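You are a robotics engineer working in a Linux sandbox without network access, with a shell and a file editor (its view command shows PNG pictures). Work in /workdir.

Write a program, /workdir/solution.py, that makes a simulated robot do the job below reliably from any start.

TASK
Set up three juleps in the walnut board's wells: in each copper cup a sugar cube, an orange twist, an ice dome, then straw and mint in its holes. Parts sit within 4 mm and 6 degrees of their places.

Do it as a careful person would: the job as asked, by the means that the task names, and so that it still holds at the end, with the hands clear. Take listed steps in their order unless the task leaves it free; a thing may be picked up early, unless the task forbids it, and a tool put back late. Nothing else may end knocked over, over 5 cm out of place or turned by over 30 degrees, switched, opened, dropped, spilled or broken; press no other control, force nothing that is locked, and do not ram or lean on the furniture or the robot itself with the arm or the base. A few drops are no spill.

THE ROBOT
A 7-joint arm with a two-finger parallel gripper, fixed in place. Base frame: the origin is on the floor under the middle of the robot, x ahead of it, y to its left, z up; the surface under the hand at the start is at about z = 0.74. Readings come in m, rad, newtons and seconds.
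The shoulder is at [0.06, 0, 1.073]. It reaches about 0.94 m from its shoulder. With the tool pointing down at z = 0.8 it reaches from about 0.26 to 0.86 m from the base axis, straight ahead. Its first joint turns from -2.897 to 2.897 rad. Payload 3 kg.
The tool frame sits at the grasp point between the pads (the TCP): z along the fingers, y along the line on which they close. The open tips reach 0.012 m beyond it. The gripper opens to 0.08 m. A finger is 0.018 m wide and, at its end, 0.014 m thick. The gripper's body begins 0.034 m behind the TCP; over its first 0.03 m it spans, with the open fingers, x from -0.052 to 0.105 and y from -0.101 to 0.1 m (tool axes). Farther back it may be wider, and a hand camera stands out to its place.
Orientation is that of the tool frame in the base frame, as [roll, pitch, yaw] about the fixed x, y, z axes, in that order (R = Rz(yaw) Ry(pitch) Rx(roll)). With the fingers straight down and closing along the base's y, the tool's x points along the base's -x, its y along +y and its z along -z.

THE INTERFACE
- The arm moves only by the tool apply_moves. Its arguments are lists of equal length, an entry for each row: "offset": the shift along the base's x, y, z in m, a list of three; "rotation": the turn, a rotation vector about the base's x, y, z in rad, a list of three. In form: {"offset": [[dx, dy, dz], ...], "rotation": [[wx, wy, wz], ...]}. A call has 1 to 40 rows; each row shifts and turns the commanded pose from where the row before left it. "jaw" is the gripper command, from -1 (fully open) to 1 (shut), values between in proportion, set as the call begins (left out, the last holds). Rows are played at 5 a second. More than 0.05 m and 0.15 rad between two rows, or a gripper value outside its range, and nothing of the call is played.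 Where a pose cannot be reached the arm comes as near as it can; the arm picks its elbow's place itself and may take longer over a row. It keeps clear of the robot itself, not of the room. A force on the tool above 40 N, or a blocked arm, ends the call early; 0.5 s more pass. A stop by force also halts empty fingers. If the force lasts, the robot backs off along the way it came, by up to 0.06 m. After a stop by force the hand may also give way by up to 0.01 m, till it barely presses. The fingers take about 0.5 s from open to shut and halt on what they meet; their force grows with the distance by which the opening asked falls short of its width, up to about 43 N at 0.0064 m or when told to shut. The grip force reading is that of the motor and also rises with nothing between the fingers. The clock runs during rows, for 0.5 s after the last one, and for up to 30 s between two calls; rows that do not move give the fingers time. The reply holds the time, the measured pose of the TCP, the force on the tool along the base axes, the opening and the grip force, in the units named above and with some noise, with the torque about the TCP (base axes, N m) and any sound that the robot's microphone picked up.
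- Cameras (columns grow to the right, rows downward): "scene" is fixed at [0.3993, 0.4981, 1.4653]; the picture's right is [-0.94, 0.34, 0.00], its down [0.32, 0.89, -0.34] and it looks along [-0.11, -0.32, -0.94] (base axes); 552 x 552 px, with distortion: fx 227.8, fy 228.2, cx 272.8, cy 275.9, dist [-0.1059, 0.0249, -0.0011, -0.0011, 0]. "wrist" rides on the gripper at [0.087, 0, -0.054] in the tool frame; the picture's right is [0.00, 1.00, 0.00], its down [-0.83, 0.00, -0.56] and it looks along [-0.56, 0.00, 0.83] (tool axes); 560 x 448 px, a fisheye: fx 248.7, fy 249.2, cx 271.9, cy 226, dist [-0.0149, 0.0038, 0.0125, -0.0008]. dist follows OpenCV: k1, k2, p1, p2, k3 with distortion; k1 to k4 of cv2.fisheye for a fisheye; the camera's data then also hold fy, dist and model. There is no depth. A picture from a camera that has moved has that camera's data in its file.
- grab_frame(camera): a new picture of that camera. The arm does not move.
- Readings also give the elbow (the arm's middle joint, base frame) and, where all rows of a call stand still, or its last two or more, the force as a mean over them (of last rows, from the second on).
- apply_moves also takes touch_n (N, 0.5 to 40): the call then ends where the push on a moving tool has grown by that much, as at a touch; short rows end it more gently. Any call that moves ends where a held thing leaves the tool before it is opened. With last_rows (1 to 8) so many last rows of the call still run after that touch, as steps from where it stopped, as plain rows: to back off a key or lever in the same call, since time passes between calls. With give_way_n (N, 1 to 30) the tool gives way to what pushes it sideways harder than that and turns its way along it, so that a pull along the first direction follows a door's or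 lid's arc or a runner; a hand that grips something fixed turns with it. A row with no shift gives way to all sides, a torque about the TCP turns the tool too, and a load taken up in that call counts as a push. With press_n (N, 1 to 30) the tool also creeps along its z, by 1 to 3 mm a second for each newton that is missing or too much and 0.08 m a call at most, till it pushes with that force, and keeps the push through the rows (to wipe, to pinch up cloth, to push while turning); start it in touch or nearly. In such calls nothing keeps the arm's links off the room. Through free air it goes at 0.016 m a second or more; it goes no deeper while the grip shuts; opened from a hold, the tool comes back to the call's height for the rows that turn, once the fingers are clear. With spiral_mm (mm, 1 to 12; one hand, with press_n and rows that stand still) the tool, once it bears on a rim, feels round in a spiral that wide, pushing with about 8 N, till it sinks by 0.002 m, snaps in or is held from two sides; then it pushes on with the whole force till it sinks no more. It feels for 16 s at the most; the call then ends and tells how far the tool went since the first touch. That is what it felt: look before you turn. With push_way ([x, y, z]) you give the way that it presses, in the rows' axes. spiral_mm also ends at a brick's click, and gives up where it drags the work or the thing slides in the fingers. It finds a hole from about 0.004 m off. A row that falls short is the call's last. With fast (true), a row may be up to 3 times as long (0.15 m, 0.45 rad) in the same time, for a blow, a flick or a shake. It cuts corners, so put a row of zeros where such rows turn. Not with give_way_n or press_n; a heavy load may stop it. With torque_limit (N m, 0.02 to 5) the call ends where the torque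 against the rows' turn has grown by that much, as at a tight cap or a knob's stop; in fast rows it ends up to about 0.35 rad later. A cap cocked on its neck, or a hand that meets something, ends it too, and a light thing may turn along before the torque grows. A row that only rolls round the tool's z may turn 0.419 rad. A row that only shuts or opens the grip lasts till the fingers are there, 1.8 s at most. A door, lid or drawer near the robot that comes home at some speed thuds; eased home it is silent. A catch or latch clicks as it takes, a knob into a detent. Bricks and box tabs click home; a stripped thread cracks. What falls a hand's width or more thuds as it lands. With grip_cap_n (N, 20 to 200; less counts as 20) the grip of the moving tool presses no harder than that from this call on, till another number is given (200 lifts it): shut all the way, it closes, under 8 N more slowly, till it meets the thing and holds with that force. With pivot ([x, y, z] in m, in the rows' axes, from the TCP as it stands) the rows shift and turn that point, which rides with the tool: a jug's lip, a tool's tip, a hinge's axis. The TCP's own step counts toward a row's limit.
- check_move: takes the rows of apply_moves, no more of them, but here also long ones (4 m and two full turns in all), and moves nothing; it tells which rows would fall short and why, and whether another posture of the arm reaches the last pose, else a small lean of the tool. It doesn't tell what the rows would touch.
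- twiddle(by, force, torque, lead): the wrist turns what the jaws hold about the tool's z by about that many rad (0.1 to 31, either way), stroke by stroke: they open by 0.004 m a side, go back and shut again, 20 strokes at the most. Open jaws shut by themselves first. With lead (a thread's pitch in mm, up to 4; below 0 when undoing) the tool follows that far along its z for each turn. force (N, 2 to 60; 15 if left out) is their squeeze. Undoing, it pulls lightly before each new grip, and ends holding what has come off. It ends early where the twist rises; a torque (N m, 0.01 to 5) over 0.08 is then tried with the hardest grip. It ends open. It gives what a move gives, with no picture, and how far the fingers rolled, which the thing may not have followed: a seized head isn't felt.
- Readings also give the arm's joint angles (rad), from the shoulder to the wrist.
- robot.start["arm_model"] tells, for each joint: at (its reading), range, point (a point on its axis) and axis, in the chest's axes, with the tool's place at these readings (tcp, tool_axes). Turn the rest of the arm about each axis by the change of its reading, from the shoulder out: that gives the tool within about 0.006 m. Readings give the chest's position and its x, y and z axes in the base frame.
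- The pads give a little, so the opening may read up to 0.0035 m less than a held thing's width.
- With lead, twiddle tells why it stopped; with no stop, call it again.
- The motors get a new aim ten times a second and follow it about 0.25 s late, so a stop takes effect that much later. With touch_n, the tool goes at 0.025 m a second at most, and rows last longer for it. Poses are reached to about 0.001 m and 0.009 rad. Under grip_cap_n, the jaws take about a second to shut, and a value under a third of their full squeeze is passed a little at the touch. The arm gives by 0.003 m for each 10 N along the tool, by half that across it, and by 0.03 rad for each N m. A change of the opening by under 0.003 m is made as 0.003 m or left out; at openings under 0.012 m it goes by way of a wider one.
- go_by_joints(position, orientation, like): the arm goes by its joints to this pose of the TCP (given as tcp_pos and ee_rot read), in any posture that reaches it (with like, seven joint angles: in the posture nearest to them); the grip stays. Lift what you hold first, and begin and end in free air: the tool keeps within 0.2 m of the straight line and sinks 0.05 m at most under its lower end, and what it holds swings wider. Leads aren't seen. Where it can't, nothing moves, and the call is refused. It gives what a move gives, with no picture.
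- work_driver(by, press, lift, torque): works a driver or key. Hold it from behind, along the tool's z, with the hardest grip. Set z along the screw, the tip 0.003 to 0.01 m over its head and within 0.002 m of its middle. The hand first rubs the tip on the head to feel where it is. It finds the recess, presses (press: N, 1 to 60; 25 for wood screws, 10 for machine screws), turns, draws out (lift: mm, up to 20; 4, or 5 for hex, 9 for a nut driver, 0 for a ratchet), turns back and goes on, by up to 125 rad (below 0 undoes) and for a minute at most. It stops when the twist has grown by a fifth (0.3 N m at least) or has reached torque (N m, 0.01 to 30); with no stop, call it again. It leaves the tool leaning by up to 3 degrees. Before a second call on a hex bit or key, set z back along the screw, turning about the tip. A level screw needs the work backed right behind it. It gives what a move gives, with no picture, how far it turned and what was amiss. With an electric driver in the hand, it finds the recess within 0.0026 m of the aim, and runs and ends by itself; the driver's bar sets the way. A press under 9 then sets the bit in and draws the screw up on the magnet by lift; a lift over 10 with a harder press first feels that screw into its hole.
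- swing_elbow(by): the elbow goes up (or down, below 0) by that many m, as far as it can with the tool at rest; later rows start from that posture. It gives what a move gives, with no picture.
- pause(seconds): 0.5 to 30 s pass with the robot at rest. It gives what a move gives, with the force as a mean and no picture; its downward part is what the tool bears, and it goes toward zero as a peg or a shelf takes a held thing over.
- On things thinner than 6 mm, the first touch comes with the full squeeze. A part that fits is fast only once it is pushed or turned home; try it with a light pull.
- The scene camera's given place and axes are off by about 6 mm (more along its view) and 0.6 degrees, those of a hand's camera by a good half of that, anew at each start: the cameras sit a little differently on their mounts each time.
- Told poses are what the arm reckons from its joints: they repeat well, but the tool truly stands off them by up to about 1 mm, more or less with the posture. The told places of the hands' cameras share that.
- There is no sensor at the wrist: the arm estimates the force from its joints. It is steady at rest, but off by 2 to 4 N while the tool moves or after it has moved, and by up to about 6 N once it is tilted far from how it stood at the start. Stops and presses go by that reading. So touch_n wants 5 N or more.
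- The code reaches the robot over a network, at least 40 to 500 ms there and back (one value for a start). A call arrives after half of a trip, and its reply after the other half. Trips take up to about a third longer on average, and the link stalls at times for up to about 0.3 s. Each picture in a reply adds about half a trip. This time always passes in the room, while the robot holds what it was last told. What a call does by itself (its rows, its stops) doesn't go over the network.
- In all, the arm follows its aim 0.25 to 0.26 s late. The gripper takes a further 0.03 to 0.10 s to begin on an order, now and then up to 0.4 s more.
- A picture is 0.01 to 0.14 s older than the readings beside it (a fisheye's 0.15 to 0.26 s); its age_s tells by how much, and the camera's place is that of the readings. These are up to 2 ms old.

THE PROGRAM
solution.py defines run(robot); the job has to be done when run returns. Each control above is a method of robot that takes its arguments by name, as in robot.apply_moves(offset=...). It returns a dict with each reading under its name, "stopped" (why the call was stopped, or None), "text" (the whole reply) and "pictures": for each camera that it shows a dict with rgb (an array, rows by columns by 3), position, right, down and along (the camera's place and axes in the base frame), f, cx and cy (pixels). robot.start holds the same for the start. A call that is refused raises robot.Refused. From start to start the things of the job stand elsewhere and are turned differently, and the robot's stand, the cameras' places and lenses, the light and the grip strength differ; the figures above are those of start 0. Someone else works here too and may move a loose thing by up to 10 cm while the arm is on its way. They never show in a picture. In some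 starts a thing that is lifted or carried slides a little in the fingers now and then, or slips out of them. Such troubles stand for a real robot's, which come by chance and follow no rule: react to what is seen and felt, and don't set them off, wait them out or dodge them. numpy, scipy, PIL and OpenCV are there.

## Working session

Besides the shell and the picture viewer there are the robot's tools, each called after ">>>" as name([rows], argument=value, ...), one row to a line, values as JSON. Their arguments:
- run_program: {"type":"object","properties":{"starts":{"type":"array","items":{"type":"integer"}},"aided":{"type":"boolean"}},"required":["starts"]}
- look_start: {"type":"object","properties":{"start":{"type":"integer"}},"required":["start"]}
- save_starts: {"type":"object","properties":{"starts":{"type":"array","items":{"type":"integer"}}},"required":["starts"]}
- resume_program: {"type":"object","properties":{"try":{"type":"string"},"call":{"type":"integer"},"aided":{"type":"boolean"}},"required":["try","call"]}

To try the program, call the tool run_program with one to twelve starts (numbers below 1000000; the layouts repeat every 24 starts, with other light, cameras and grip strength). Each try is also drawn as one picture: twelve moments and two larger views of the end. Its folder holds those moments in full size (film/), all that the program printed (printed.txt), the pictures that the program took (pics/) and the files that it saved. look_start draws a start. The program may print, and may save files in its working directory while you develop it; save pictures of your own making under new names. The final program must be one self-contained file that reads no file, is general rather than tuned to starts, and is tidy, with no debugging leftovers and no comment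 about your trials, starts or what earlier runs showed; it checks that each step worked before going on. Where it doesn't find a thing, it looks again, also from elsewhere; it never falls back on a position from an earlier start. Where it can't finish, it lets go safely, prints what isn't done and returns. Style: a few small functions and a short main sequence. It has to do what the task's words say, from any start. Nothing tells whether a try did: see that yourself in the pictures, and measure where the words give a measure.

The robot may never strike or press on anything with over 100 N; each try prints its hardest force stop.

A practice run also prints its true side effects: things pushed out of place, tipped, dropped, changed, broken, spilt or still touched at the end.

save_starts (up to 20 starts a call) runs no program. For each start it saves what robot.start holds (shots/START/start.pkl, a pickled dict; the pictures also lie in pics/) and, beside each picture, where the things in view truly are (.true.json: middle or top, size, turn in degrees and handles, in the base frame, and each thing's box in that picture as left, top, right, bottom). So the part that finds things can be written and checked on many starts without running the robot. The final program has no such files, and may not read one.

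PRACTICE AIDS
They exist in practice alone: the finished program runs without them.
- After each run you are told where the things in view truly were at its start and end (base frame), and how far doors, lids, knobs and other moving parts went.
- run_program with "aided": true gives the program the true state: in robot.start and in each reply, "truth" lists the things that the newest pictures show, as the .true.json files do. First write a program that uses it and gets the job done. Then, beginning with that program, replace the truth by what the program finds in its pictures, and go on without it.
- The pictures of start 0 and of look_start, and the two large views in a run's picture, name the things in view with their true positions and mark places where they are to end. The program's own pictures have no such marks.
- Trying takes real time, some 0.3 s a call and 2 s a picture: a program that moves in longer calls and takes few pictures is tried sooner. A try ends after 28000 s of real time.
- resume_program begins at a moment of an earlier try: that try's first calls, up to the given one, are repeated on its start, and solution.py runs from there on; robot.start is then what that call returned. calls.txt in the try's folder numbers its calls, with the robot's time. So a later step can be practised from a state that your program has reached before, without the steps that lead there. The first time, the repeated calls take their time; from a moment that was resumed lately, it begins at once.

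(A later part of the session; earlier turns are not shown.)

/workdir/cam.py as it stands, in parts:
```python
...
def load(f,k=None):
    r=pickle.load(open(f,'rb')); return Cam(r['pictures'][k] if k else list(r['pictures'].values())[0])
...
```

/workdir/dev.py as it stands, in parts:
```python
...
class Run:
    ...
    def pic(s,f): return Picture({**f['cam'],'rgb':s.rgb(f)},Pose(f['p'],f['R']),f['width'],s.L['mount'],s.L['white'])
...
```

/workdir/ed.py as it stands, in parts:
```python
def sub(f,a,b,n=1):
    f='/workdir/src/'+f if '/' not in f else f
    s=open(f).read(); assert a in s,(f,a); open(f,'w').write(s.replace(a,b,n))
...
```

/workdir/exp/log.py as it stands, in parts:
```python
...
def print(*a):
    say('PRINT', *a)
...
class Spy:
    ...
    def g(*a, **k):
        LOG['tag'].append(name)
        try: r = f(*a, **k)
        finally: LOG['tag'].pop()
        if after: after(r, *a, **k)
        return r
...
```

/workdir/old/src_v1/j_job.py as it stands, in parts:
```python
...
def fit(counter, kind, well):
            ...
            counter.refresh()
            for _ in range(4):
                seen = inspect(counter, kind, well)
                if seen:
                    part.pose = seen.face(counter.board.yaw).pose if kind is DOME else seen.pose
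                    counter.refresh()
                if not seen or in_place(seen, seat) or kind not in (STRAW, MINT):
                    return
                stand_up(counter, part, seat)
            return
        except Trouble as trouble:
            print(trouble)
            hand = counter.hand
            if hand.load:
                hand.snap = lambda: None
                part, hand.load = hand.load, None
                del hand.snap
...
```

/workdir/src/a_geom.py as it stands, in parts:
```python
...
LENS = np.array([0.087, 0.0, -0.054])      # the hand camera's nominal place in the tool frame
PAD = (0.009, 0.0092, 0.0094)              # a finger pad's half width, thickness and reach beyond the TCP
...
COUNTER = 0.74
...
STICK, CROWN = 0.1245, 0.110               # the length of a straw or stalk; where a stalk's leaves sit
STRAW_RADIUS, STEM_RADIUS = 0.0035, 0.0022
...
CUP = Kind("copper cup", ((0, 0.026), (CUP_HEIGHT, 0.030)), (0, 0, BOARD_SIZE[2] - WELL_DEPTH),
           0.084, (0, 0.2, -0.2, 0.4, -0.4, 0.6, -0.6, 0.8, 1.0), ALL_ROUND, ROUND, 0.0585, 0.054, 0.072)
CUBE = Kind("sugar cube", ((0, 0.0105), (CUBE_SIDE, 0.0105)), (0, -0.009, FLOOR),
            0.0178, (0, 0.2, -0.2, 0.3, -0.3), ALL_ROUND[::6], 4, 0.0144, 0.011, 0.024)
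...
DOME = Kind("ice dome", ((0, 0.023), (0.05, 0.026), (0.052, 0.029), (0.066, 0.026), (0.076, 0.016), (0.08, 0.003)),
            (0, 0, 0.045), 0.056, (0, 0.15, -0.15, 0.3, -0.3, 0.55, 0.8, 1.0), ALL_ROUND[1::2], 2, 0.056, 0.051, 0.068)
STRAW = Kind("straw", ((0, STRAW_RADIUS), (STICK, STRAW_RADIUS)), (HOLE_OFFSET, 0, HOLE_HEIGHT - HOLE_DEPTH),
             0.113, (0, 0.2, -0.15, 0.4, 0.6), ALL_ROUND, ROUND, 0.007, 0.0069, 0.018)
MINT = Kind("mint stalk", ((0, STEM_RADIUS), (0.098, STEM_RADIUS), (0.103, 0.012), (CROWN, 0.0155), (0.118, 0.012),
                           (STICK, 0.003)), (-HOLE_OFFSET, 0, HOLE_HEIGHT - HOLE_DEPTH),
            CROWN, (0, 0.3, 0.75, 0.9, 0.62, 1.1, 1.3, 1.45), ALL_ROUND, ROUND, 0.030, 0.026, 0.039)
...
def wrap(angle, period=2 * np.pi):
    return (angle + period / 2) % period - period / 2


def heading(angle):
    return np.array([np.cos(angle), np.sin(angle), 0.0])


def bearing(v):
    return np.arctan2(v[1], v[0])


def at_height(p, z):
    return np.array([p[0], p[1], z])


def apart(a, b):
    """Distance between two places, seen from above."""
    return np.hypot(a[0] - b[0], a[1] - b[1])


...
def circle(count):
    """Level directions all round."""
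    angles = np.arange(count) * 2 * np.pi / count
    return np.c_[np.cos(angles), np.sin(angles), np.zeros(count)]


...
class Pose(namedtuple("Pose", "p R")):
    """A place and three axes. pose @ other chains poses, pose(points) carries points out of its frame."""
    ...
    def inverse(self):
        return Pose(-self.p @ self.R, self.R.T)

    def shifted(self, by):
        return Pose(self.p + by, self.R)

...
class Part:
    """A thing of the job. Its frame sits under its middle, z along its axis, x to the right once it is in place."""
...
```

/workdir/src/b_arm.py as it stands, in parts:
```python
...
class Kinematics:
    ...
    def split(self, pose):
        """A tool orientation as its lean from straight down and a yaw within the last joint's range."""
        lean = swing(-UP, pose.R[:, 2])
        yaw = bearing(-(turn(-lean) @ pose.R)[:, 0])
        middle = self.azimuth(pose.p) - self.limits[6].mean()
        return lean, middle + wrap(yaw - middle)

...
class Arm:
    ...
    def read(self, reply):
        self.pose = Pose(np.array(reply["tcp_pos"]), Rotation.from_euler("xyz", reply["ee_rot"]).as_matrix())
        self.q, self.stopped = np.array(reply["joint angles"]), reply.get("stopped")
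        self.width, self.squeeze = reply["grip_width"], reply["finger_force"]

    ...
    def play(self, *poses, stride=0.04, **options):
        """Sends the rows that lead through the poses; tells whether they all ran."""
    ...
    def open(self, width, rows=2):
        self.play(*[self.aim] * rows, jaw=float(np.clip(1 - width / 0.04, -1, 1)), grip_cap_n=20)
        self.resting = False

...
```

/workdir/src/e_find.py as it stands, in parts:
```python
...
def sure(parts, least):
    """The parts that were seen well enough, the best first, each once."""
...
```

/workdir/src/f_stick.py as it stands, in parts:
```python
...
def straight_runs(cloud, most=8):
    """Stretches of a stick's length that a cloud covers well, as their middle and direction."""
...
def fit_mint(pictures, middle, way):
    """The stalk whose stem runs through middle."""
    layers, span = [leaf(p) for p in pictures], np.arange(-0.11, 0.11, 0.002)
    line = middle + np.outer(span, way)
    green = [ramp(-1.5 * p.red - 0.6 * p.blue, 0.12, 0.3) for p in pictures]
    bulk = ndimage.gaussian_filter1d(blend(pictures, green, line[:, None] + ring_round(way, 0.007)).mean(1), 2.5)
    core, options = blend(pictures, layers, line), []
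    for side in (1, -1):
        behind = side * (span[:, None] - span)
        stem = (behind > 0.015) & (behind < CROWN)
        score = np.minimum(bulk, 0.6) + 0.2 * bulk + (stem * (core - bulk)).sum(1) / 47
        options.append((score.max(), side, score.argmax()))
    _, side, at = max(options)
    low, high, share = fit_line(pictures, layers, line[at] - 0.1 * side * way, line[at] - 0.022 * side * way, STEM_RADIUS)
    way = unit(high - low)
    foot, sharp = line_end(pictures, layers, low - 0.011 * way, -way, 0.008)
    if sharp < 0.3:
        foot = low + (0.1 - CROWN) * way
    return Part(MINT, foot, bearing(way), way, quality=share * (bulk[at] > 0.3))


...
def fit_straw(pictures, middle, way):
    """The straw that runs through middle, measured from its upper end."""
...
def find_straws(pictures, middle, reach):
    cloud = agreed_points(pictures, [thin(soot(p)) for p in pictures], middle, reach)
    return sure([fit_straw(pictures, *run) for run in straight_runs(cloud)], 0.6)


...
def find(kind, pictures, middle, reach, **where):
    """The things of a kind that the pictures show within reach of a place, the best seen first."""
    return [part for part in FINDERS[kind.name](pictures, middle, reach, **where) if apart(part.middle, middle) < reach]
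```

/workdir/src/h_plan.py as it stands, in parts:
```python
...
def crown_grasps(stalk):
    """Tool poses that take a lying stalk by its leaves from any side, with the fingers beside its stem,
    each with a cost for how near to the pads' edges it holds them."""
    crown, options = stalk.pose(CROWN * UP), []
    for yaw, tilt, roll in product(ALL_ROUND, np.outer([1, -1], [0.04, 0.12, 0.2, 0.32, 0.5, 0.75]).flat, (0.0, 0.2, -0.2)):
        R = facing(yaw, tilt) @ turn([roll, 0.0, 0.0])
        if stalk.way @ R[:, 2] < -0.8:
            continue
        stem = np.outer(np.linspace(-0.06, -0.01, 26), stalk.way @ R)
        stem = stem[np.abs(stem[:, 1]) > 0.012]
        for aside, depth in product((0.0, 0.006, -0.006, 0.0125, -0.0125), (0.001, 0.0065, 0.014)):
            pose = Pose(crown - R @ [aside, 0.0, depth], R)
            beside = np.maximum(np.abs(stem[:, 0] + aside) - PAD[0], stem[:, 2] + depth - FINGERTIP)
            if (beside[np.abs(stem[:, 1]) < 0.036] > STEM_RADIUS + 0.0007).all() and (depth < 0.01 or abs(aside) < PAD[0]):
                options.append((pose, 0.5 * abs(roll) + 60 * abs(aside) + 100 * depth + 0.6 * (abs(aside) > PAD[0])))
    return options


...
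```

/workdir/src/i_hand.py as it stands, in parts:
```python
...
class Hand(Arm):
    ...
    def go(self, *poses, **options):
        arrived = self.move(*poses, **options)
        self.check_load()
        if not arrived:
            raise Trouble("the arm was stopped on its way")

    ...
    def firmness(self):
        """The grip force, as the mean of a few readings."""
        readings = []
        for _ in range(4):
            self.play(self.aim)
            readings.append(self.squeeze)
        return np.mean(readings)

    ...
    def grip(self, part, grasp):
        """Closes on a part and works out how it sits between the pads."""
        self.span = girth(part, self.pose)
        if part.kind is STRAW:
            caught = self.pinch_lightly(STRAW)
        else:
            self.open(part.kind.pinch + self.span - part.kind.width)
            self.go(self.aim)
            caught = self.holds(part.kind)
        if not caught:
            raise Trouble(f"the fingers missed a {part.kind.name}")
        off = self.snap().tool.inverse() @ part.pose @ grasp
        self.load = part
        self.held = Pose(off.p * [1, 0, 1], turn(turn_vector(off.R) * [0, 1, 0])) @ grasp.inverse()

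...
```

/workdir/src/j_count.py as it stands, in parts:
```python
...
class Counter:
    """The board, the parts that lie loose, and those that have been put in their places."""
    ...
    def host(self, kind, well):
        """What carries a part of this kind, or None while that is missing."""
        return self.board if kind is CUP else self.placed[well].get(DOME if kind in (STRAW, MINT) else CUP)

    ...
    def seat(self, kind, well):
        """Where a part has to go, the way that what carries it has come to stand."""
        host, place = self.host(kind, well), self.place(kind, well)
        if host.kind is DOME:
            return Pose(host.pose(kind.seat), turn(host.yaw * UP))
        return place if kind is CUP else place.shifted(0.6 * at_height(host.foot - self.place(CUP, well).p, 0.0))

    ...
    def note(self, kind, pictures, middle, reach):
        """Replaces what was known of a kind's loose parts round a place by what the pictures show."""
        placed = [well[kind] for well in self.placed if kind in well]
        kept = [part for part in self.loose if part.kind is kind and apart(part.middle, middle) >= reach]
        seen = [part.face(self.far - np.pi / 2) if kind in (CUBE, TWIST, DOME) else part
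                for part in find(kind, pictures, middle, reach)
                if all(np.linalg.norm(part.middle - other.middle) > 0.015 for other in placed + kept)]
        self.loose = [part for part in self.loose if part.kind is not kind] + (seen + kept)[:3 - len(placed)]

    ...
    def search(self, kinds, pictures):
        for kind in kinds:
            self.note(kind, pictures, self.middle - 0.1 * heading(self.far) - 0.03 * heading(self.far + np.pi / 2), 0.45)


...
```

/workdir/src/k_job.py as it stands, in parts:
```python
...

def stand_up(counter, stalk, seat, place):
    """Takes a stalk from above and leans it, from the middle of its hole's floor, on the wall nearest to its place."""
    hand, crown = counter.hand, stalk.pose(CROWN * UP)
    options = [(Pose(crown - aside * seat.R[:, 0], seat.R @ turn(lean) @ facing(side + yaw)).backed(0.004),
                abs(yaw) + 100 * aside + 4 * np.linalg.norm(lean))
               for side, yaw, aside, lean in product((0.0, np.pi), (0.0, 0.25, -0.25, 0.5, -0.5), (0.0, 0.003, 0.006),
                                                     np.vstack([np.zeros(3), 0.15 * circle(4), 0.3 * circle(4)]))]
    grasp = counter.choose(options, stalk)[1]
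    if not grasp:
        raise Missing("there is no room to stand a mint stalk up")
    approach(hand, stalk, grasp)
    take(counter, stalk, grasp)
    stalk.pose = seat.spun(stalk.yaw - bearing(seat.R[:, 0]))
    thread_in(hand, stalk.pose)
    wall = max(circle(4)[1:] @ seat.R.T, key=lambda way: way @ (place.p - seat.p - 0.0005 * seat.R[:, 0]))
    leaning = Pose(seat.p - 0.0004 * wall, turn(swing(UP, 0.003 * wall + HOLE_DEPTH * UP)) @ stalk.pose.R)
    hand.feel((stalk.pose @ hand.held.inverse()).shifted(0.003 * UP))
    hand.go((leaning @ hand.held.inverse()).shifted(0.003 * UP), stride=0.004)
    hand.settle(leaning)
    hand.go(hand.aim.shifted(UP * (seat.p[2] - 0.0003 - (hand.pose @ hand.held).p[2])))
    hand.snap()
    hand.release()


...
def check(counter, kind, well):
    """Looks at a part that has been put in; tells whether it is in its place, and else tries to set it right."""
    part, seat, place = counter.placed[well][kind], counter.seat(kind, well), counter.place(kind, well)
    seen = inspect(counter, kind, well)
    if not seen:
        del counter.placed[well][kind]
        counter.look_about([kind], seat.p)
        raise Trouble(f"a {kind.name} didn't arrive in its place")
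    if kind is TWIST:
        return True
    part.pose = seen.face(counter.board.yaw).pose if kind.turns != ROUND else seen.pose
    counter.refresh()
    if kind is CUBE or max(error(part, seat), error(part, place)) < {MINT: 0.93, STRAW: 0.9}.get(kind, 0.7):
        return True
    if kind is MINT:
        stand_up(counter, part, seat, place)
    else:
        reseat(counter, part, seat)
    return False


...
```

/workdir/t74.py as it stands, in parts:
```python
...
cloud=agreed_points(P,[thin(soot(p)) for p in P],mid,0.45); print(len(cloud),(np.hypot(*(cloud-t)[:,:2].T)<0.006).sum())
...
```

View /workdir/v/a.png

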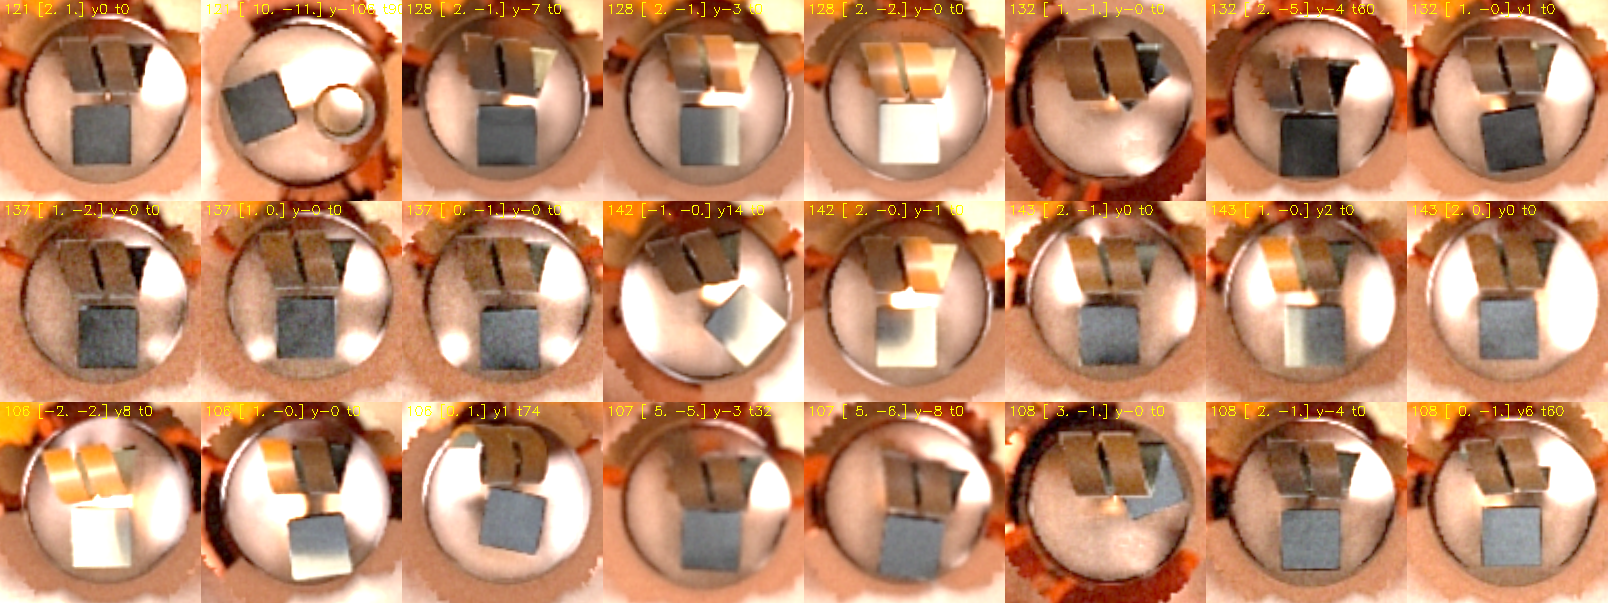

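```bash
cd /workdir && cat > t82.py <<'E'
import glob,re
for d in sorted(glob.glob('runs/04[37]_start*')):
    L=open(d+'/log.txt').read().splitlines(); last=None; lev=None
    for l in L:
        if ' held ' in l and 'drop_in' in l: last=l
        m=re.search(r'inspect (orange twist) (\d) TRUE vs seat: true-est \[(.*?)\] yaw (\S+) tilt (\d+)',l)
        if m and last: print(d[-3:],m.group(2),re.sub(r'\s+',' ',last[last.index('off'):]),'->',re.sub(r'\s+',' ',m.group(3)),m.group(4),m.group(5))
E
python3 t82.py; sed -n 1,60p toy/drop4.py | head -70
```

```text
100 2 off [-1.6 -0.5 -0.4] tilt 0/0 yaw 0 w 14.3 f 19.2 level [ 0.5 -1. ] -> -1.4 -0.2 0.  -4 0
100 1 off [-1.9 -0.7 -0.7] tilt 0/0 yaw 0 w 14.3 f 19.3 level [-1.2 1.7] -> -1.9 0.1 0.4 0 0
102 2 off [-1.6 -0.5 -0.2] tilt 0/0 yaw -0 w 14.0 f 19.3 level [-3.6 0.8] -> -1. 0.6 -0.  2 0
102 1 off [ 0.1 -0.4 -0.2] tilt 0/0 yaw 0 w 14.0 f 19.8 level [-1.8 6.8] -> -0.4 0.3 1.  1 0
102 0 off [-0.3 -0.5 0.9] tilt 23/0 yaw 0 w 13.1 f 14.6 level [ 3.7 -2.4] -> -0.6 2.5 0.5 -1 0
103 2 off [-1.1 -0.8 0.6] tilt 0/0 yaw -0 w 14.6 f 15.2 level [ 1.6 -1.5] -> 7.3 6.5 4.3 -12 90
103 1 off [-1.2 -0.8 0.4] tilt 0/0 yaw -1 w 14.6 f 14.7 level [ 3.6 -2.2] -> -0.7 -0.1 1.3 3 0
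103 0 off [-1.9 0.1 0.8] tilt 0/0 yaw -1 w 14.6 f 14.8 level [ 0.6 -0.9] -> -1.7 -0.1 0.1 -1 0
104 2 off [-1.9 0.3 0. ] tilt 0/0 yaw -0 w 14.6 f 16.6 level [ 1.1 -2.5] ->  1.5 -1.2 -1.2 1 0
104 1 off [-2. 0.1 -0.4] tilt 0/0 yaw 0 w 14.4 f 18.6 level [-1.9 -1.3] ->  2.2 -2.2 -1.1 0 0
105 2 off [-2.5 -0.6 -0.4] tilt 0/0 yaw -0 w 15.0 f 9.4 level [ 3.5 -4. ] ->  2.2 -0.9 0.  -0 0
105 1 off [-2.8 0. -0.4] tilt 0/0 yaw 0 w 15.0 f 9.9 level [ 1.6 -0.3] ->  1.9 -1.2 0.5 -3 0
105 0 off [-1.9 0.2 -0.5] tilt 0/0 yaw 1 w 15.0 f 8.9 level [ 0.6 -0.6] ->  1.5 -0.5 -0.9 1 0
106 2 off [0.2 0. 0.1] tilt 0/0 yaw 0 w 14.4 f 19.5 level [-1.4 -2.1] ->  1.6 2.3 -0.7 8 0
106 1 off [-1.2 0.1 -0.6] tilt 0/0 yaw -0 w 14.3 f 16.8 level [ 1.8 -1.9] -> -1.1 -0. -1.  -0 0
106 0 off [-1.8 0.2 0.1] tilt 0/0 yaw 0 w 14.3 f 16.9 level [-1. 3.] -> -0.1 -1.3 4.6 1 74
107 2 off [ 4.1 -0.2 -0. ] tilt 0/0 yaw 0 w 14.1 f 18.8 level [1.7 4.1] -> -0.1 -7.4 2.6 -3 32
107 1 off [ 3. -0.6 0.4] tilt 1/0 yaw -0 w 14.1 f 18.9 level [-0.3 0.2] -> -0.5 -8.3 1.7 -8 0
108 2 off [ 2.5 0.8 -0. ] tilt 0/0 yaw -0 w 14.4 f 15.2 level [ 8. -0.3] ->  0.7 -2.9 13.9 -0 0
108 1 off [-1.9 -0.5 -0.3] tilt 0/0 yaw -0 w 14.4 f 15.6 level [-2.8 2.3] ->  0.8 -2.2 -0.9 -4 0
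108 0 off [-1. -0.6 -0.9] tilt 0/0 yaw -0 w 14.4 f 16.5 level [-2.8 -0.4] -> -0.8 -0.9 -1.3 6 60
109 2 off [-0.8 0.3 0.1] tilt 0/0 yaw -0 w 14.7 f 12.3 level [1. 1.2] -> -2.1 0.9 0.2 -1 0
109 1 off [-1. -0.2 -0.2] tilt 10/0 yaw -0 w 14.5 f 12.3 level [1.6 0.7] -> -1.2 1.7 0.8 3 0
109 0 off [-1.4 0.3 0.1] tilt 0/0 yaw -0 w 14.7 f 12.2 level [ 2.1 -1.1] ->  0.6 -1.5 13.3 1 28
110 2 off [-1. -0.1 -0.5] tilt 0/0 yaw -0 w 14.6 f 13.7 level [ 0.1 -2.2] ->  0.9 -0.6 0.4 -0 0
110 1 off [ 0.1 -0.2 -0.2] tilt 0/0 yaw -0 w 14.6 f 13.1 level [ 1.9 -0.4] -> -0.8 0.2 0.9 -0 0
110 0 off [-0.6 -0.5 0.5] tilt 0/0 yaw -0 w 14.6 f 12.5 level [-0.2 -1.1] -> -0.3 -0.7 -0.7 -0 0
111 2 off [ 1.5 -0.3 -0.1] tilt 0/0 yaw -0 w 14.4 f 16.1 level [-2.6 3.5] ->  0.3 -3.3 0.9 -0 0
111 1 off [2.3 0.3 0.1] tilt 0/0 yaw -0 w 14.1 f 17.7 level [2.4 0.6] -> -0.2 -3. 0.9 -9 0
111 0 off [-0.7 -0.2 0.5] tilt 1/0 yaw -0 w 14.4 f 17.9 level [ 1.7 -0.6] -> -3.8 5.4 5.5 -117 90
121 2 off [-1.1 0.8 -0.3] tilt 1/0 yaw -0 w 14.6 f 16.6 level [-1.1 -2. ] ->  1.5 -0.6 0.  0 0
121 1 off [-2. 0.4 -0.4] tilt 1/0 yaw 0 w 14.4 f 15.3 level [ 0.4 -1.8] ->  -1.3 -14.9 5.  -106 90
128 2 off [-1.4 -0.9 -0.6] tilt 0/0 yaw -0 w 14.4 f 14.9 level [2.5 4.6] ->  1.2 -1.5 0.  -7 0
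128 1 off [-1.9 -0.8 -0.6] tilt 0/0 yaw -0 w 14.5 f 15.0 level [4.4 3.6] ->  1.7 -1.1 0.  -3 0
128 0 off [2.4 0.5 2.9] tilt 30/0 yaw -0 w 12.7 f 11.2 level [-3. 3.1] ->  1.1 -2.7 0.  -0 0
132 2 off [-1.6 -0.3 -0.4] tilt 1/0 yaw -0 w 14.8 f 12.0 level [-0.6 8.4] -> -0.3 -1.6 15.  -0 0
132 1 off [ 1.7 -0.1 0.6] tilt 11/0 yaw 0 w 14.4 f 10.9 level [-4.1 -1.5] -> -2.3 -4.8 0.  -4 60
132 0 off [-1.6 0.5 -0.1] tilt 0/0 yaw -0 w 14.4 f 13.1 level [-2.9 -0.5] ->  0.8 -1. 0.  1 0
137 2 off [-1.3 -0.8 0.1] tilt 0/0 yaw 0 w 14.6 f 16.9 level [3.6 3.6] -> -1.8 -1.3 0.  -0 0
137 1 off [-0.2 -0.4 -0.5] tilt 2/0 yaw -0 w 14.3 f 17.3 level [-0.2 -1.6] ->  0.2 -1.3 0.  -0 0
137 0 off [-0.3 -1.1 -0.4] tilt 0/0 yaw 0 w 14.3 f 17.2 level [-0.7 -1.6] -> -0.7 -0.3 0.  -0 0
142 2 off [-2. -0.6 -0.3] tilt 3/0 yaw -0 w 14.1 f 19.7 level [ 0.2 -1.1] -> -1.3 0.2 0.  14 0
142 1 off [-1.9 -0.7 -0.3] tilt 0/0 yaw -0 w 14.1 f 20.5 level [ 1.3 -1.6] ->  1.4 -0.7 0.  -1 0
143 2 off [ 1.5 -0.2 -0.4] tilt 2/0 yaw 0 w 14.4 f 12.9 level [-1.6 2.3] -> -1.8 0.5 0.  0 0
143 1 off [ 0. -0.4 -0.2] tilt 1/1 yaw 1 w 14.4 f 10.5 level [5.4 7. ] -> -0.8 0.1 0.  2 0
143 0 off [-1.4 -0.3 -0.4] tilt 0/0 yaw 0 w 14.4 f 10.7 level [ 0.6 -0.6] -> -1.7 -0.3 0.  0 0
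from drop2 import *
rng=np.random.default_rng(0)
for kw in (dict(mu=0.8),dict(mu=1.0,imp=1,cone='pyramidal'),dict(mu=0.6,solref=0.005)):
    m=model(**kw); print(kw)
    for a in (45,135):
      for tilt in (60,80,100):
            o=np.array([drop(m,np.array([np.cos(np.radians(a)),np.sin(np.radians(a)),0])*tilt*1e-3+rng.normal(0,0.006,3)*[1,1,0],h) for h in 0.1+np.arange(40)*0.000065])*[1e3,1e3,1,1]
            print(a,tilt,o.mean(0).round(1),o.std(0).round(1),np.abs(o).max(0).round(1))
```

```bash
cd /workdir && cat > t83.py <<'E'
import glob,re,numpy as np,collections
res=collections.defaultdict(list)
for d in sorted(glob.glob('runs/0*_start*')):
    try: L=open(d+'/log.txt').read().splitlines()
    except: continue
    lev=None; held=None
    for l in L:
        if 'FIT' in l: lev=None
        if '   level [' in l[:30]: lev=l
        if ' held ' in l: held=l
        m=re.search(r'inspect (sugar cube) (\d) TRUE vs seat: true-est \[(.*?)\] yaw (\S+) tilt (\d+)',l)
        if m:
            v=np.array([float(x) for x in m.group(3).split()])
            bad=np.linalg.norm(v)>5 or abs(float(m.group(4)))>6 or int(m.group(5))>6
            res[d[5:8],lev is not None].append(bad)
            if d[5:8] in('043','047'): print(d[-3:],'BAD' if bad else '   ',re.sub(r'\s+',' ',lev[20:] if lev else ''),re.sub(r'\s+',' ',held[held.index('off'):]))
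for k,v in res.items(): print(k,sum(v),len(v))
E
python3 t83.py; python3 - <<'E'
import pickle,collections
for s in (137,143):
    L=pickle.load(open(f'/workdir/runs/047_start{s}/log.pkl','rb')); C=L['calls']; t=collections.Counter(); n=collections.Counter(); p=collections.Counter()
    for a,b in zip(C,C[1:]):
        k='/'.join(b['tag'].replace('/frame','').split('/')[:2]); t[k]+=b['time_s']-a['time_s']; n[k]+=1; p[k]+=b['name']=='grab_frame'
    print(s,C[-1]['time_s'],[(k,int(v),n[k],p[k]) for k,v in t.most_common(14)])
E
```

```text
100      [-0.1 0.7 0. ] [ 0.2 -0.3 0. ] off [-0.5 -0.8 -0.8] tilt 0/0 yaw -0 w 14.3 f 16.7 level [0.7 0.1]
100      [ 4.2 -0.6 -0. ] [ 0.5 -1.4 0. ] off [-0.7 -0.6 -0.5] tilt 0/0 yaw -0 w 14.3 f 16.3 level [-2.1 -2.9]
102      [-1.3 1.6 0. ] [-0.5 -0.1 0. ] off [0.3 0.2 0.2] tilt 0/0 yaw 0 w 14.4 f 20.5 level [1.6 1.3]
102      [-0.7 1.6 0. ] [ 0.3 0.5 -0. ] off [-0.8 0.2 -0.8] tilt 0/0 yaw 0 w 14.2 f 21.0 level [1.6 0.7]
102 BAD  [-2. 1.5 0. ] [0.1 0.2 0. ] off [ 0.5 -0.1 -0.7] tilt 0/0 yaw 0 w 14.4 f 17.0 level [1.5 2. ]
103 BAD  [-0.7 0.4 -0. ] [ 0.3 -0.3 0. ] off [-0.3 0.1 -0.2] tilt 0/0 yaw 0 w 14.6 f 12.3 level [0.4 0.7]
103 BAD  [0.3 1.6 0. ] [0.5 0.3 0. ] off [-2.5 0.3 -2. ] tilt 0/0 yaw 0 w 14.6 f 12.7 level [ 1.6 -0.3]
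103      [-0.4 1.6 0. ] [0. 0.6 0. ] off [ 0.4 0. -0.3] tilt 0/0 yaw 0 w 14.6 f 12.0 level [1.6 1.4]
104      [ 0.1 -1.6 0. ] [0.2 0.6 0. ] off [-0. -0.5 0.4] tilt 0/0 yaw -0 w 14.6 f 15.4 level [-1.6 -0.1]
104      [ 0.4 -1.7 0. ] [ 0.3 0. -0. ] off [-0.6 0.1 -0.8] tilt 0/0 yaw -0 w 14.6 f 16.1 level [-1.7 -0.4]
105      [0.2 4.6 0. ] [5.8 2.2 0. ] off [-1. -0.9 0.2] tilt 0/0 yaw -0 w 14.7 f 10.5 level [ 5.6 -0.3]
105      [7.9 3.3 0.1] [-0.9 0.4 -0. ] off [-0.2 -0.7 -0.4] tilt 0/0 yaw -0 w 14.7 f 10.9 level [ 3.3 -7.9]
105      [9.7 3.2 0.1] [-0.3 1.3 -0. ] off [-0.5 -0.5 0.3] tilt 0/0 yaw -0 w 14.7 f 10.8 level [ 3.6 -0.7]
106      [1.7 1.9 0. ] [0.4 0. 0. ] off [ 1.3 0.1 -0.5] tilt 0/0 yaw -0 w 14.4 f 18.1 level [ 2. -2.7]
106 BAD  [1.6 1.8 0. ] [0.1 0.5 0. ] off [ 0.1 0.3 -0.8] tilt 0/0 yaw -0 w 14.4 f 17.6 level [ 1.8 -1.6]
106 BAD  [ 1.3 0.6 -0. ] [-0.4 -0.2 0. ] off [-0.8 -0.2 -0. ] tilt 0/0 yaw 0 w 14.4 f 17.8 level [ 0.6 -1.3]
107      [ 0.1 -0.9 -0. ] [-0.4 0.8 0. ] off [ 1.3 -0.5 -0.3] tilt 0/0 yaw 0 w 14.4 f 17.8 level [-0.9 -0.1]
107      [-0.1 -0.8 -0. ] [-0.2 0.6 0. ] off [ 1.4 -0.1 -0.4] tilt 0/0 yaw 0 w 14.4 f 17.0 level [-0.8 0.1]
108 BAD  [1. 1.3 0. ] [ 0.6 -0.2 0. ] off [0.4 1. 0.6] tilt 0/0 yaw -0 w 14.4 f 14.6 level [ 1.3 -1. ]
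108      [0.8 1.5 0. ] [ 0.4 -0.2 0. ] off [0.8 0.4 0.5] tilt 0/0 yaw -0 w 14.4 f 15.5 level [ 1.5 -0.8]
108      [1. 1.3 0. ] [0.4 0.1 0. ] off [0.6 0.4 0.4] tilt 0/0 yaw -0 w 14.4 f 15.2 level [ 1.3 -1. ]
109      [-1. 1.3 -0. ] [-0.2 0.4 -0. ] off [0. 0.4 0. ] tilt 0/0 yaw 0 w 14.7 f 12.1 level [1.3 1. ]
109      [-1.2 0.9 0. ] [ 0.3 -0. 0. ] off [ 0.7 0. -0.5] tilt 0/0 yaw 0 w 14.7 f 11.9 level [ 3.2 -0.7]
109 BAD  [-7.2 -1.3 0. ] [-1.1 2.7 0. ] off [ 0.2 -0.2 2. ] tilt 0/0 yaw 0 w 14.7 f 11.8 level [-0.6 8. ]
110      [-0.2 -0.3 -0. ] [-0.2 -0.4 -0. ] off [-0.6 0.1 -0.3] tilt 0/0 yaw 0 w 14.5 f 13.7 level [-0.3 0.2]
110      [-0.8 -0.3 -0. ] [-0.3 -0.6 -0. ] off [ 0.1 0.7 -0.5] tilt 0/0 yaw 0 w 14.5 f 13.8 level [-0.3 0.9]
110      [-1. -1.2 0. ] [-0.3 -0.1 0. ] off [ 1. -0.8 0.4] tilt 0/0 yaw 0 w 14.5 f 13.5 level [-1.2 1. ]
111      [-0.4 -0.7 0. ] [ 0. -0.6 0. ] off [0.5 0.4 0.3] tilt 0/0 yaw -0 w 14.4 f 16.5 level [-0.7 0.4]
111 BAD  [-3.5 -2.8 0. ] [-0.4 -2.1 0. ] off [0.3 0.6 2.2] tilt 0/0 yaw 0 w 14.4 f 16.4 level [-4.8 3.5]
111 BAD  [ 0.6 -0.4 0. ] [ 0.1 0.2 -0. ] off [ 0.3 0.1 -0.3] tilt 0/0 yaw -0 w 14.4 f 16.4 level [-0.4 -0.6]
121      [-1.2 0.6 0. ] [-0. 0.4 0. ] off [-0.6 -0.5 -1.3] tilt 0/0 yaw -0 w 14.6 f 15.4 level [0.6 1.2]
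121 BAD  [-0.7 -0.2 0. ] [-0. -0.9 -0. ] off [ 0.1 -0.1 -1.1] tilt 0/0 yaw -0 w 14.6 f 16.2 level [-0.2 0.6]
128      [-0.4 -0.4 -0. ] [ 0.5 -0.6 0. ] off [-0.2 0.4 -0.3] tilt 0/0 yaw 0 w 14.5 f 14.5 level [-0.3 0.4]
128      [-2. -0.2 0. ] [-0.5 0.5 0. ] off [-0.9 -0.7 0.6] tilt 0/0 yaw 0 w 14.5 f 14.4 level [-0.2 2. ]
128      [-0.8 1. 0.2] [-0.7 -0. 0.1] off [ 0.1 0.2 -0.2] tilt 0/0 yaw -0 w 14.4 f 17.7 level [-0.2 1.1]
132 BAD  [ 8.6 -1.2 0. ] [3.5 4.4 0. ] off [ 0.1 -0.3 0.6] tilt 0/0 yaw -0 w 14.4 f 12.7 level [-1.2 -8.6]
132      [-0.3 -0.5 0. ] [-0.2 -0.3 0. ] off [ 0.6 -0.4 -0.2] tilt 0/0 yaw 0 w 14.8 f 12.3 level [-0.5 0.3]
132 BAD  [ 1.2 -0.5 -0. ] [ 0.1 -0.9 -0. ] off [ 0.8 -0.2 0.5] tilt 0/0 yaw -1 w 14.4 f 13.6 level [-0.4 -1.2]
137      [ 0.4 -1.4 0. ] [-0.4 -0.3 0. ] off [ 0.8 0. -0.1] tilt 0/0 yaw 0 w 14.4 f 18.6 level [-1.4 -0.4]
137      [1.6 0.1 0. ] [ 0.8 0.4 -0. ] off [ 0.6 -0.6 -0.1] tilt 0/0 yaw 0 w 14.4 f 17.6 level [ 0.1 -1.6]
137      [ 0.4 0.9 -0. ] [-0.1 0.7 -0. ] off [ 1. 0.8 -0. ] tilt 0/0 yaw 0 w 14.4 f 18.1 level [ 0.9 -1.6]
142 BAD  [ 0.4 -1.7 0. ] [ 0.5 -0.3 -0. ] off [-0.2 0.1 -0.2] tilt 0/0 yaw -0 w 14.3 f 16.8 level [-1.7 -0.4]
142      [ 0.6 -0. 0. ] [-0.6 0.1 0. ] off [0. 0.1 2.6] tilt 0/0 yaw -0 w 14.1 f 20.8 level [-0. -0.6]
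143      [-0.3 -0. 0.1] [-0.6 -0.1 0.2] off [ 0.6 -0.2 -0.5] tilt 0/0 yaw 0 w 14.4 f 11.7 level [1.5 0.3]
143      [-1.4 0.4 -0. ] [-0.2 0. -0. ] off [0.1 0.2 0.2] tilt 0/0 yaw -0 w 14.4 f 11.8 level [0.4 1.4]
143      [ 0.2 -0.6 0. ] [0.1 0.2 0. ] off [-0.2 -0.5 -0.3] tilt 0/0 yaw 0 w 14.4 f 11.9 level [-0.6 -0.2]
('028', False) 2 3
('039', True) 4 13
('043', True) 9 30
('047', True) 4 16
137 3229.3 [('lay_out/fetch', 539, 232, 68), ('drop_in/level', 475, 395, 19), ('inspect', 411, 228, 100), ('stand_up', 332, 153, 13), ('fetch/take', 254, 171, 16), ('fetch/look_closely', 238, 120, 48), ('stand_up/thread_in', 182, 143, 39), ('fetch', 137, 104, 32), ('stand_up/take', 114, 80, 13), ('survey', 107, 75, 38), ('thread_in/feel_in', 69, 53, 9), ('', 64, 34, 0), ('thread_in', 57, 36, 9), ('drop_in', 51, 36, 12)]
143 3227.2 [('inspect', 805, 378, 132), ('fetch/look_closely', 278, 155, 63), ('stand_up', 271, 198, 19), ('stand_up/thread_in', 263, 233, 60), ('drop_in/level', 252, 235, 7), ('fetch/take', 251, 190, 18), ('fetch', 151, 125, 37), ('stand_up/take', 146, 114, 19), ('', 145, 72, 0), ('lay_out/fetch', 137, 82, 24), ('survey', 94, 75, 38), ('drop_in', 68, 39, 12), ('thread_in/measure_load', 44, 13, 6), ('thread_in/feel_in', 42, 38, 6)]
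```

```bash
cd /workdir && cat > t84.py <<'E'
from dev import *
rows=[]
for d in sorted(glob.glob('runs/039_start*')+glob.glob('runs/04[37]_start*')):
    if not os.path.exists(d+'/log.pkl'): continue
    L=pickle.load(open(d+'/log.pkl','rb')); F=L['frames']
    for e in L['events']:
        if e[2]==CUBE.name and e[5]:
            t=e[5]; seat=Pose(*e[4]); off=seat.inverse()(t['centre'])[:2]; yaw=np.degrees(wrap(np.radians(t['yaw'])-bearing(seat.R[:,0]),np.pi/2))
            f=[f for f in F[:e[1]] if f['load']==CUBE.name][-1]; g=[f for f in F[:e[1]] if 'grip' in f['tag']][-1]
            cam=lambda f:np.array(f['cam']['position'])-f['R']@LENS
            h=f['p'][2]-g['p'][2]-0.012
            bad=np.linalg.norm(off)>0.005 or abs(yaw)>6 or t['tilt']>6
            rows.append((h*1e3,bad,np.linalg.norm(off)*1e3,d[-3:],np.degrees(np.arccos(-f['R'][2,2]))))
for r in sorted(rows): print('%.1f %s %.1f %s %.0f'%(r[0],'BAD' if r[1] else '-',r[2],r[3],r[4]),end=' | ')
E
python3 t84.py
```

```text
85.3 - 0.7 142 0 | 85.4 - 1.2 110 0 | 85.5 BAD 10.0 142 0 | 85.9 - 0.6 t73 0 | 86.0 - 0.9 107 0 | 86.0 - 1.0 100 0 | 86.0 - 3.9 102 0 | 86.0 - 3.1 t72 0 | 86.2 - 4.0 107 0 | 86.2 - 0.2 104 0 | 86.3 - 0.7 128 0 | 86.3 - 4.3 105 1 | 86.3 BAD 3.0 102 0 | 86.4 BAD 7.4 t72 0 | 86.5 - 1.2 128 0 | 86.5 - 1.6 137 0 | 86.5 - 1.7 137 0 | 86.5 - 0.7 t73 0 | 86.5 - 1.5 105 0 | 86.5 BAD 0.8 132 0 | 86.5 BAD 1.6 103 0 | 86.6 BAD 18.7 t78 0 | 86.7 - 0.7 109 1 | 86.7 - 1.1 143 0 | 86.7 BAD 13.9 111 0 | 86.8 - 1.0 111 0 | 86.9 BAD 6.7 111 1 | 87.0 - 0.9 100 0 | 87.0 - 1.2 102 0 | 87.0 - 1.9 104 0 | 87.2 - 0.6 103 0 | 87.2 - 0.8 109 0 | 87.2 - 1.1 137 0 | 87.3 - 0.9 110 0 | 87.3 - 0.6 t74 0 | 87.5 - 1.8 143 0 | 87.5 BAD 3.5 t78 0 | 87.6 BAD 4.0 106 0 | 87.8 - 0.9 108 0 | 87.8 BAD 12.3 t74 0 | 87.8 BAD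 16.6 108 0 | 87.9 - 0.5 t78 0 | 87.9 - 0.8 t73 0 | 87.9 - 1.4 110 0 | 88.0 - 0.6 108 0 | 88.0 BAD 17.4 132 0 | 88.1 - 0.8 132 0 | 88.1 - 0.8 105 0 | 88.1 - 0.9 t79 0 | 88.1 - 1.1 106 0 | 88.2 - 1.3 121 0 | 88.2 BAD 13.7 103 0 | 88.3 BAD 14.4 121 0 | 88.4 - 0.1 143 17 | 88.4 - 0.2 t79 0 | 88.4 - 0.8 t81 0 | 88.6 - 0.9 128 12 | 89.3 BAD 11.1 109 1 | 90.0 BAD 6.7 106 0 | 
```

```bash
cd /workdir && cat > /tmp/e.py <<'E'
import sys; sys.path.insert(0,'/workdir')
from ed import *
sub('i_hand.py',"""            self.go(self.aim)
            caught = self.holds""","""            self.play(self.aim)
            caught = self.holds""")
sub('h_plan.py',"product((0.0, 0.006, -0.006, 0.0125, -0.0125), (0.001, 0.0065, 0.014))","product((0.0, 0.005, -0.005, 0.0085, -0.0085), (0.001, 0.0065, 0.01, 0.014))")
sub('h_plan.py',""" > STEM_RADIUS + 0.0007).all() and (depth < 0.01 or abs(aside) < PAD[0]):
                options.append((pose, 0.5 * abs(roll) + 60 * abs(aside) + 100 * depth + 0.6 * (abs(aside) > PAD[0])))""",""" > STEM_RADIUS + 0.0007).all():
                options.append((pose, 0.5 * abs(roll) + 80 * abs(aside) + 100 * depth))""")
sub('j_count.py',"(seen + kept)[:3 - len(placed)]","(kept + seen)[:3 - len(placed)]")
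sub('f_stick.py',"""    return Part(MINT, foot, bearing(way), way, quality=share * (bulk[at] > 0.3))""",
"""    grounded = min(foot[2], (foot + CROWN * way)[2] - 0.012) < COUNTER + 0.03
    return Part(MINT, foot, bearing(way), way, quality=share * (bulk[at] > 0.3) * grounded)""")
sub('f_stick.py',"""    return sure([fit_straw(pictures, *run) for run in straight_runs(cloud)], 0.6)""",
"""    return sure([fit_straw(pictures, *run) for run in straight_runs(cloud[cloud[:, 2] > COUNTER + 0.04], 12)], 0.6)""")
sub('k_job.py',"""    \"\"\"Takes a stalk from above and leans it, from the middle of its hole's floor, on the wall nearest to its place.\"\"\"""",
"""    \"\"\"Takes a stalk from above and leans it, from the middle of its hole's floor, on the hole's outer wall.\"\"\"""")
sub('k_job.py',"def stand_up(counter, stalk, seat, place):","def stand_up(counter, stalk, seat):")
sub('k_job.py',"stand_up(counter, part, seat, place)","stand_up(counter, part, seat)")
sub('k_job.py',"""    wall = max(circle(4)[1:] @ seat.R.T, key=lambda way: way @ (place.p - seat.p - 0.0005 * seat.R[:, 0]))
""","""    wall = -seat.R[:, 0]
""")
sub('j_count.py',"""        return place if kind is CUP else place.shifted(0.6 * at_height(host.foot - self.place(CUP, well).p, 0.0))""",
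"""        if kind is DOME:  # the stalk is going to lean to the left
            place = place.shifted(0.0008 * place.R[:, 0])
        return place if kind is CUP else place.shifted(0.6 * at_height(host.foot - self.place(CUP, well).p, 0.0))""")
E
python3 /tmp/e.py; cat t63.py t74.py t60.py; cat t70.py | head -30
```

```text
from t60 import *
for s in [s for s in ALL if s%24 in (0,1,2,3,4,5,9,11,12,16,17,18,19,21)][int(sys.argv[1])::2]:
    c=setup(s); M=[p for p in c.loose if p.kind is MINT and (p.middle-c.middle)@heading(c.far)>-0.05]
    def cr(p):
        cost,g=c.planner.among(c.things(p)).best(crown_grasps(p),0.039)
        return '%.1f'%cost+('' if cost==np.inf else '(d%.0f l%.2f)'%(g.inverse()(p.pose(CROWN*UP))[2]*1e3,np.arccos(min(1,-g.R[2,2]))))
    early=[cr(p) for p in M]
    for kind in KINDS[1:6]:
        for w in (2,1,0):
            L=[p for p in c.loose if p.kind is kind]
            if L: put(c,L[0],kind,w)
    txt=''
    for p,e in zip(M,early):
        txt+=' | r%.2f %s / %s'%(apart(p.pose(CROWN*UP),c.hand.joints.shoulder),e,cr(p))
    print('%2d'%(s%24),txt,flush=True)
from dev import *
r=Run('047_start128'); P=[r.pic(f) for f in r.F if f['tag']=='survey'][-31:]; o,n=r.L['middle'],r.L['far']; mid=o-0.1*heading(n)-0.03*heading(n+np.pi/2)
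t=np.array([0.786,-0.206,0.808]); print(apart(t,mid))
cloud=agreed_points(P,[thin(soot(p)) for p in P],mid,0.45); print(len(cloud),(np.hypot(*(cloud-t)[:,:2].T)<0.006).sum())
for m,w in straight_runs(cloud): f=fit_straw(P,m,w); print(m,w,f.foot,f.quality)
best=sorted(P,key=lambda p:np.linalg.norm(p.place-t))[:6]; ims=[]
for p in best:
    x,y=np.int32(p.pixels(t)); c=lambda im:cv2.resize(cv2.getRectSubPix(np.float32(im),(130,130),(float(x),float(y))),(260,260))
    ims.append(np.vstack([c(p.rgb),np.dstack([c(thin(soot(p))*255)]*3)]))
save('a.png',tile(ims,6))
from dev import *
class Fake: pass
def setup(s):
    d,parts=scene(s); o,n=d['o'],d['n']; h=Fake(); h.joints=Kinematics(d['start']); h.load=None
    c=Counter(h,o,n); c.board=parts[0].face(n-np.pi/2); c.loose=[p.face(n-np.pi/2) if p.kind in(CUBE,TWIST,DOME) else p for p in parts[1:] if p.kind is not BOARD]
    h.relief=Relief(d['points'],d['plain'],c.things(),o,heading(n)); c.planner=Planner(h.joints,h.relief)
    return c
def put(c,p,kind,w): p.pose=c.seat(kind,w); c.loose.remove(p); c.placed[w][kind]=p; c.refresh()
if __name__=='__main__':
  for s in ALL[int(sys.argv[1])::2]:
    c=setup(s); t=time.time(); txt=''
    for kind in KINDS[1:]:
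        txt+=' '+kind.name.split()[-1][:2].upper()
        for w in (2,1,0):
            seat=c.seat(kind,w); L=[p for p in c.loose if p.kind is kind]
            if not L: txt+=' -'; continue
            cost,g,spin,p=min([(*c.plan(p,seat,c.host(kind,w)),p) for p in L],key=lambda x:x[0])
            if kind is MINT and cost>3.5:
                cc,p=min([(c.choose(crown_grasps(p),p)[0],p) for p in L],key=lambda x:x[0]); txt+=' [%.1f/%.1f]'%(cost,cc)
            else: txt+=' %.1f'%cost
            put(c,p,kind,w)
    print('%2d'%(s%24),txt,flush=True)
from dev import *
import re
for d in sorted(glob.glob('runs/047_*')):
    r=Run(os.path.basename(d)); L=open(d+'/log.txt').read().split('\n')
    ins={int(l.split()[0]):l for l in L if 'inspect mint' in l}
    last=None
    for f in r.F:
        if f['tag']=='stand_up' and f['load']:
            seat=Pose(*r.L['seats'][f['step']]); st=Pose(f['p'],f['R'])@Pose(*f['held']); w=st.R[:,2]@seat.R
            nxt=min([k for k in ins if k>f['call']],default=None)
            if nxt is None: continue
            m=re.search(r'foot \[(.*?)\] mid \[(.*?)\] yaw \S+ tilt (\S+)',ins[nxt])
            if not m: continue
            key=(d[-3:],f['step'][1])
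            if key!=last: print('\n',key,'tool y',(f['R'][:,1]@seat.R).round(1),'lean',(w[:2]*56).round(0),end=': '); last=key
            ft,md=[np.array(x.split(),float) for x in m.groups()[:2]]; top=ft+(md-ft)*56/62.25
            print('[%.0f %.0f>%.0f %.0f]'%(*ft[:2],*top[:2]),end=' ')
```

```bash
cd /workdir && (python3 t63.py 0 > o0 2>&1 & python3 t63.py 1 > o1 2>&1; wait); cat o0 o1; python3 - <<'E'
import os; os.chdir('/workdir')
exec(open('dev.py').read())
r=Run('047_start128'); P=[r.pic(f) for f in r.F if f['tag']=='survey'][-31:]; o,n=r.L['middle'],r.L['far']; mid=o-0.1*heading(n)-0.03*heading(n+np.pi/2)
print([(p.foot,p.quality) for p in find(STRAW,P,mid,0.45)])
# wall radius from tumbled cubes
for d in sorted(glob.glob('runs/039_start*')+glob.glob('runs/04[37]_start*')):
    if not os.path.exists(d+'/log.pkl'): continue
    L=pickle.load(open(d+'/log.pkl','rb'))
    for e in L['events']:
        if e[2]==CUBE.name and e[5]:
            t=e[5]; f=L['frames'][e[1]-1]; cups=[c for c in f['truth'] if 'julep cup' in c['name']]
            c=min(cups,key=lambda c:apart(c['centre'],t['centre'])); d_=np.array(t['centre'])-c['centre']
            cr=max(np.hypot(*(d_+0.0106*heading(np.radians(t['yaw']+45+90*k)))[:2]) for k in range(4))
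            if cr>0.0205: print('%.1f'%(cr*1e3),t['centre'][2],t['tilt'],end=' | ')
E
```

```text
 0  | r0.78 3.6(d14 l0.20) / 0.7(d1 l0.12) | r0.80 inf / 2.8(d14 l0.12)
 2  | r0.88 inf / 4.6(d14 l0.50) | r0.84 1.6(d14 l0.32) / 1.2(d10 l0.28)
 4  | r0.76 2.6(d14 l0.50) / 1.5(d14 l0.04) | r0.80 inf / 1.7(d7 l0.38)
 9  | r0.79 2.7(d14 l0.50) / 2.5(d7 l0.20) | r0.79 inf / 2.0(d14 l0.23)
12  | r0.81 3.1(d14 l0.32) / 1.2(d1 l0.12) | r0.81 inf / 1.9(d14 l0.12)
17  | r0.67 5.7(d1 l0.12) / 5.7(d1 l0.12) | r0.78 inf / 2.1(d14 l0.28)
19  | r0.75 2.3(d7 l0.20) / 2.1(d14 l0.04) | r0.77 5.5(d14 l0.20) / 0.8(d1 l0.12)
 1  | r0.81 inf / 2.0(d14 l0.12)
 3  | r0.83 5.7(d14 l0.38) / 2.0(d10 l0.23)
 5  | r0.73 3.3(d6 l0.20) / 2.1(d10 l0.12) | r0.76 2.5(d14 l0.54) / 2.4(d14 l0.23)
11  | r0.73 1.6(d14 l0.20) / 1.5(d6 l0.04) | r0.85 inf / inf
16  | r0.74 5.2(d14 l0.04) / 2.5(d10 l0.28) | r0.77 inf / 2.2(d10 l0.20)
18  | r0.72 6.0(d14 l0.50) / 3.2(d14 l0.28)
21  | r0.75 5.7(d14 l0.38) / 2.1(d14 l0.04)
[(array([ 0.79, -0.2 ,  0.75]), np.float64(0.9866876106824838)), (array([ 0.77, -0.11,  0.75]), np.float64(0.9271040030860983)), (array([ 0.78, -0.16,  0.75]), np.float64(0.9046482585930441))]
20.9 0.763 0 | 21.6 0.763 90 | 
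```

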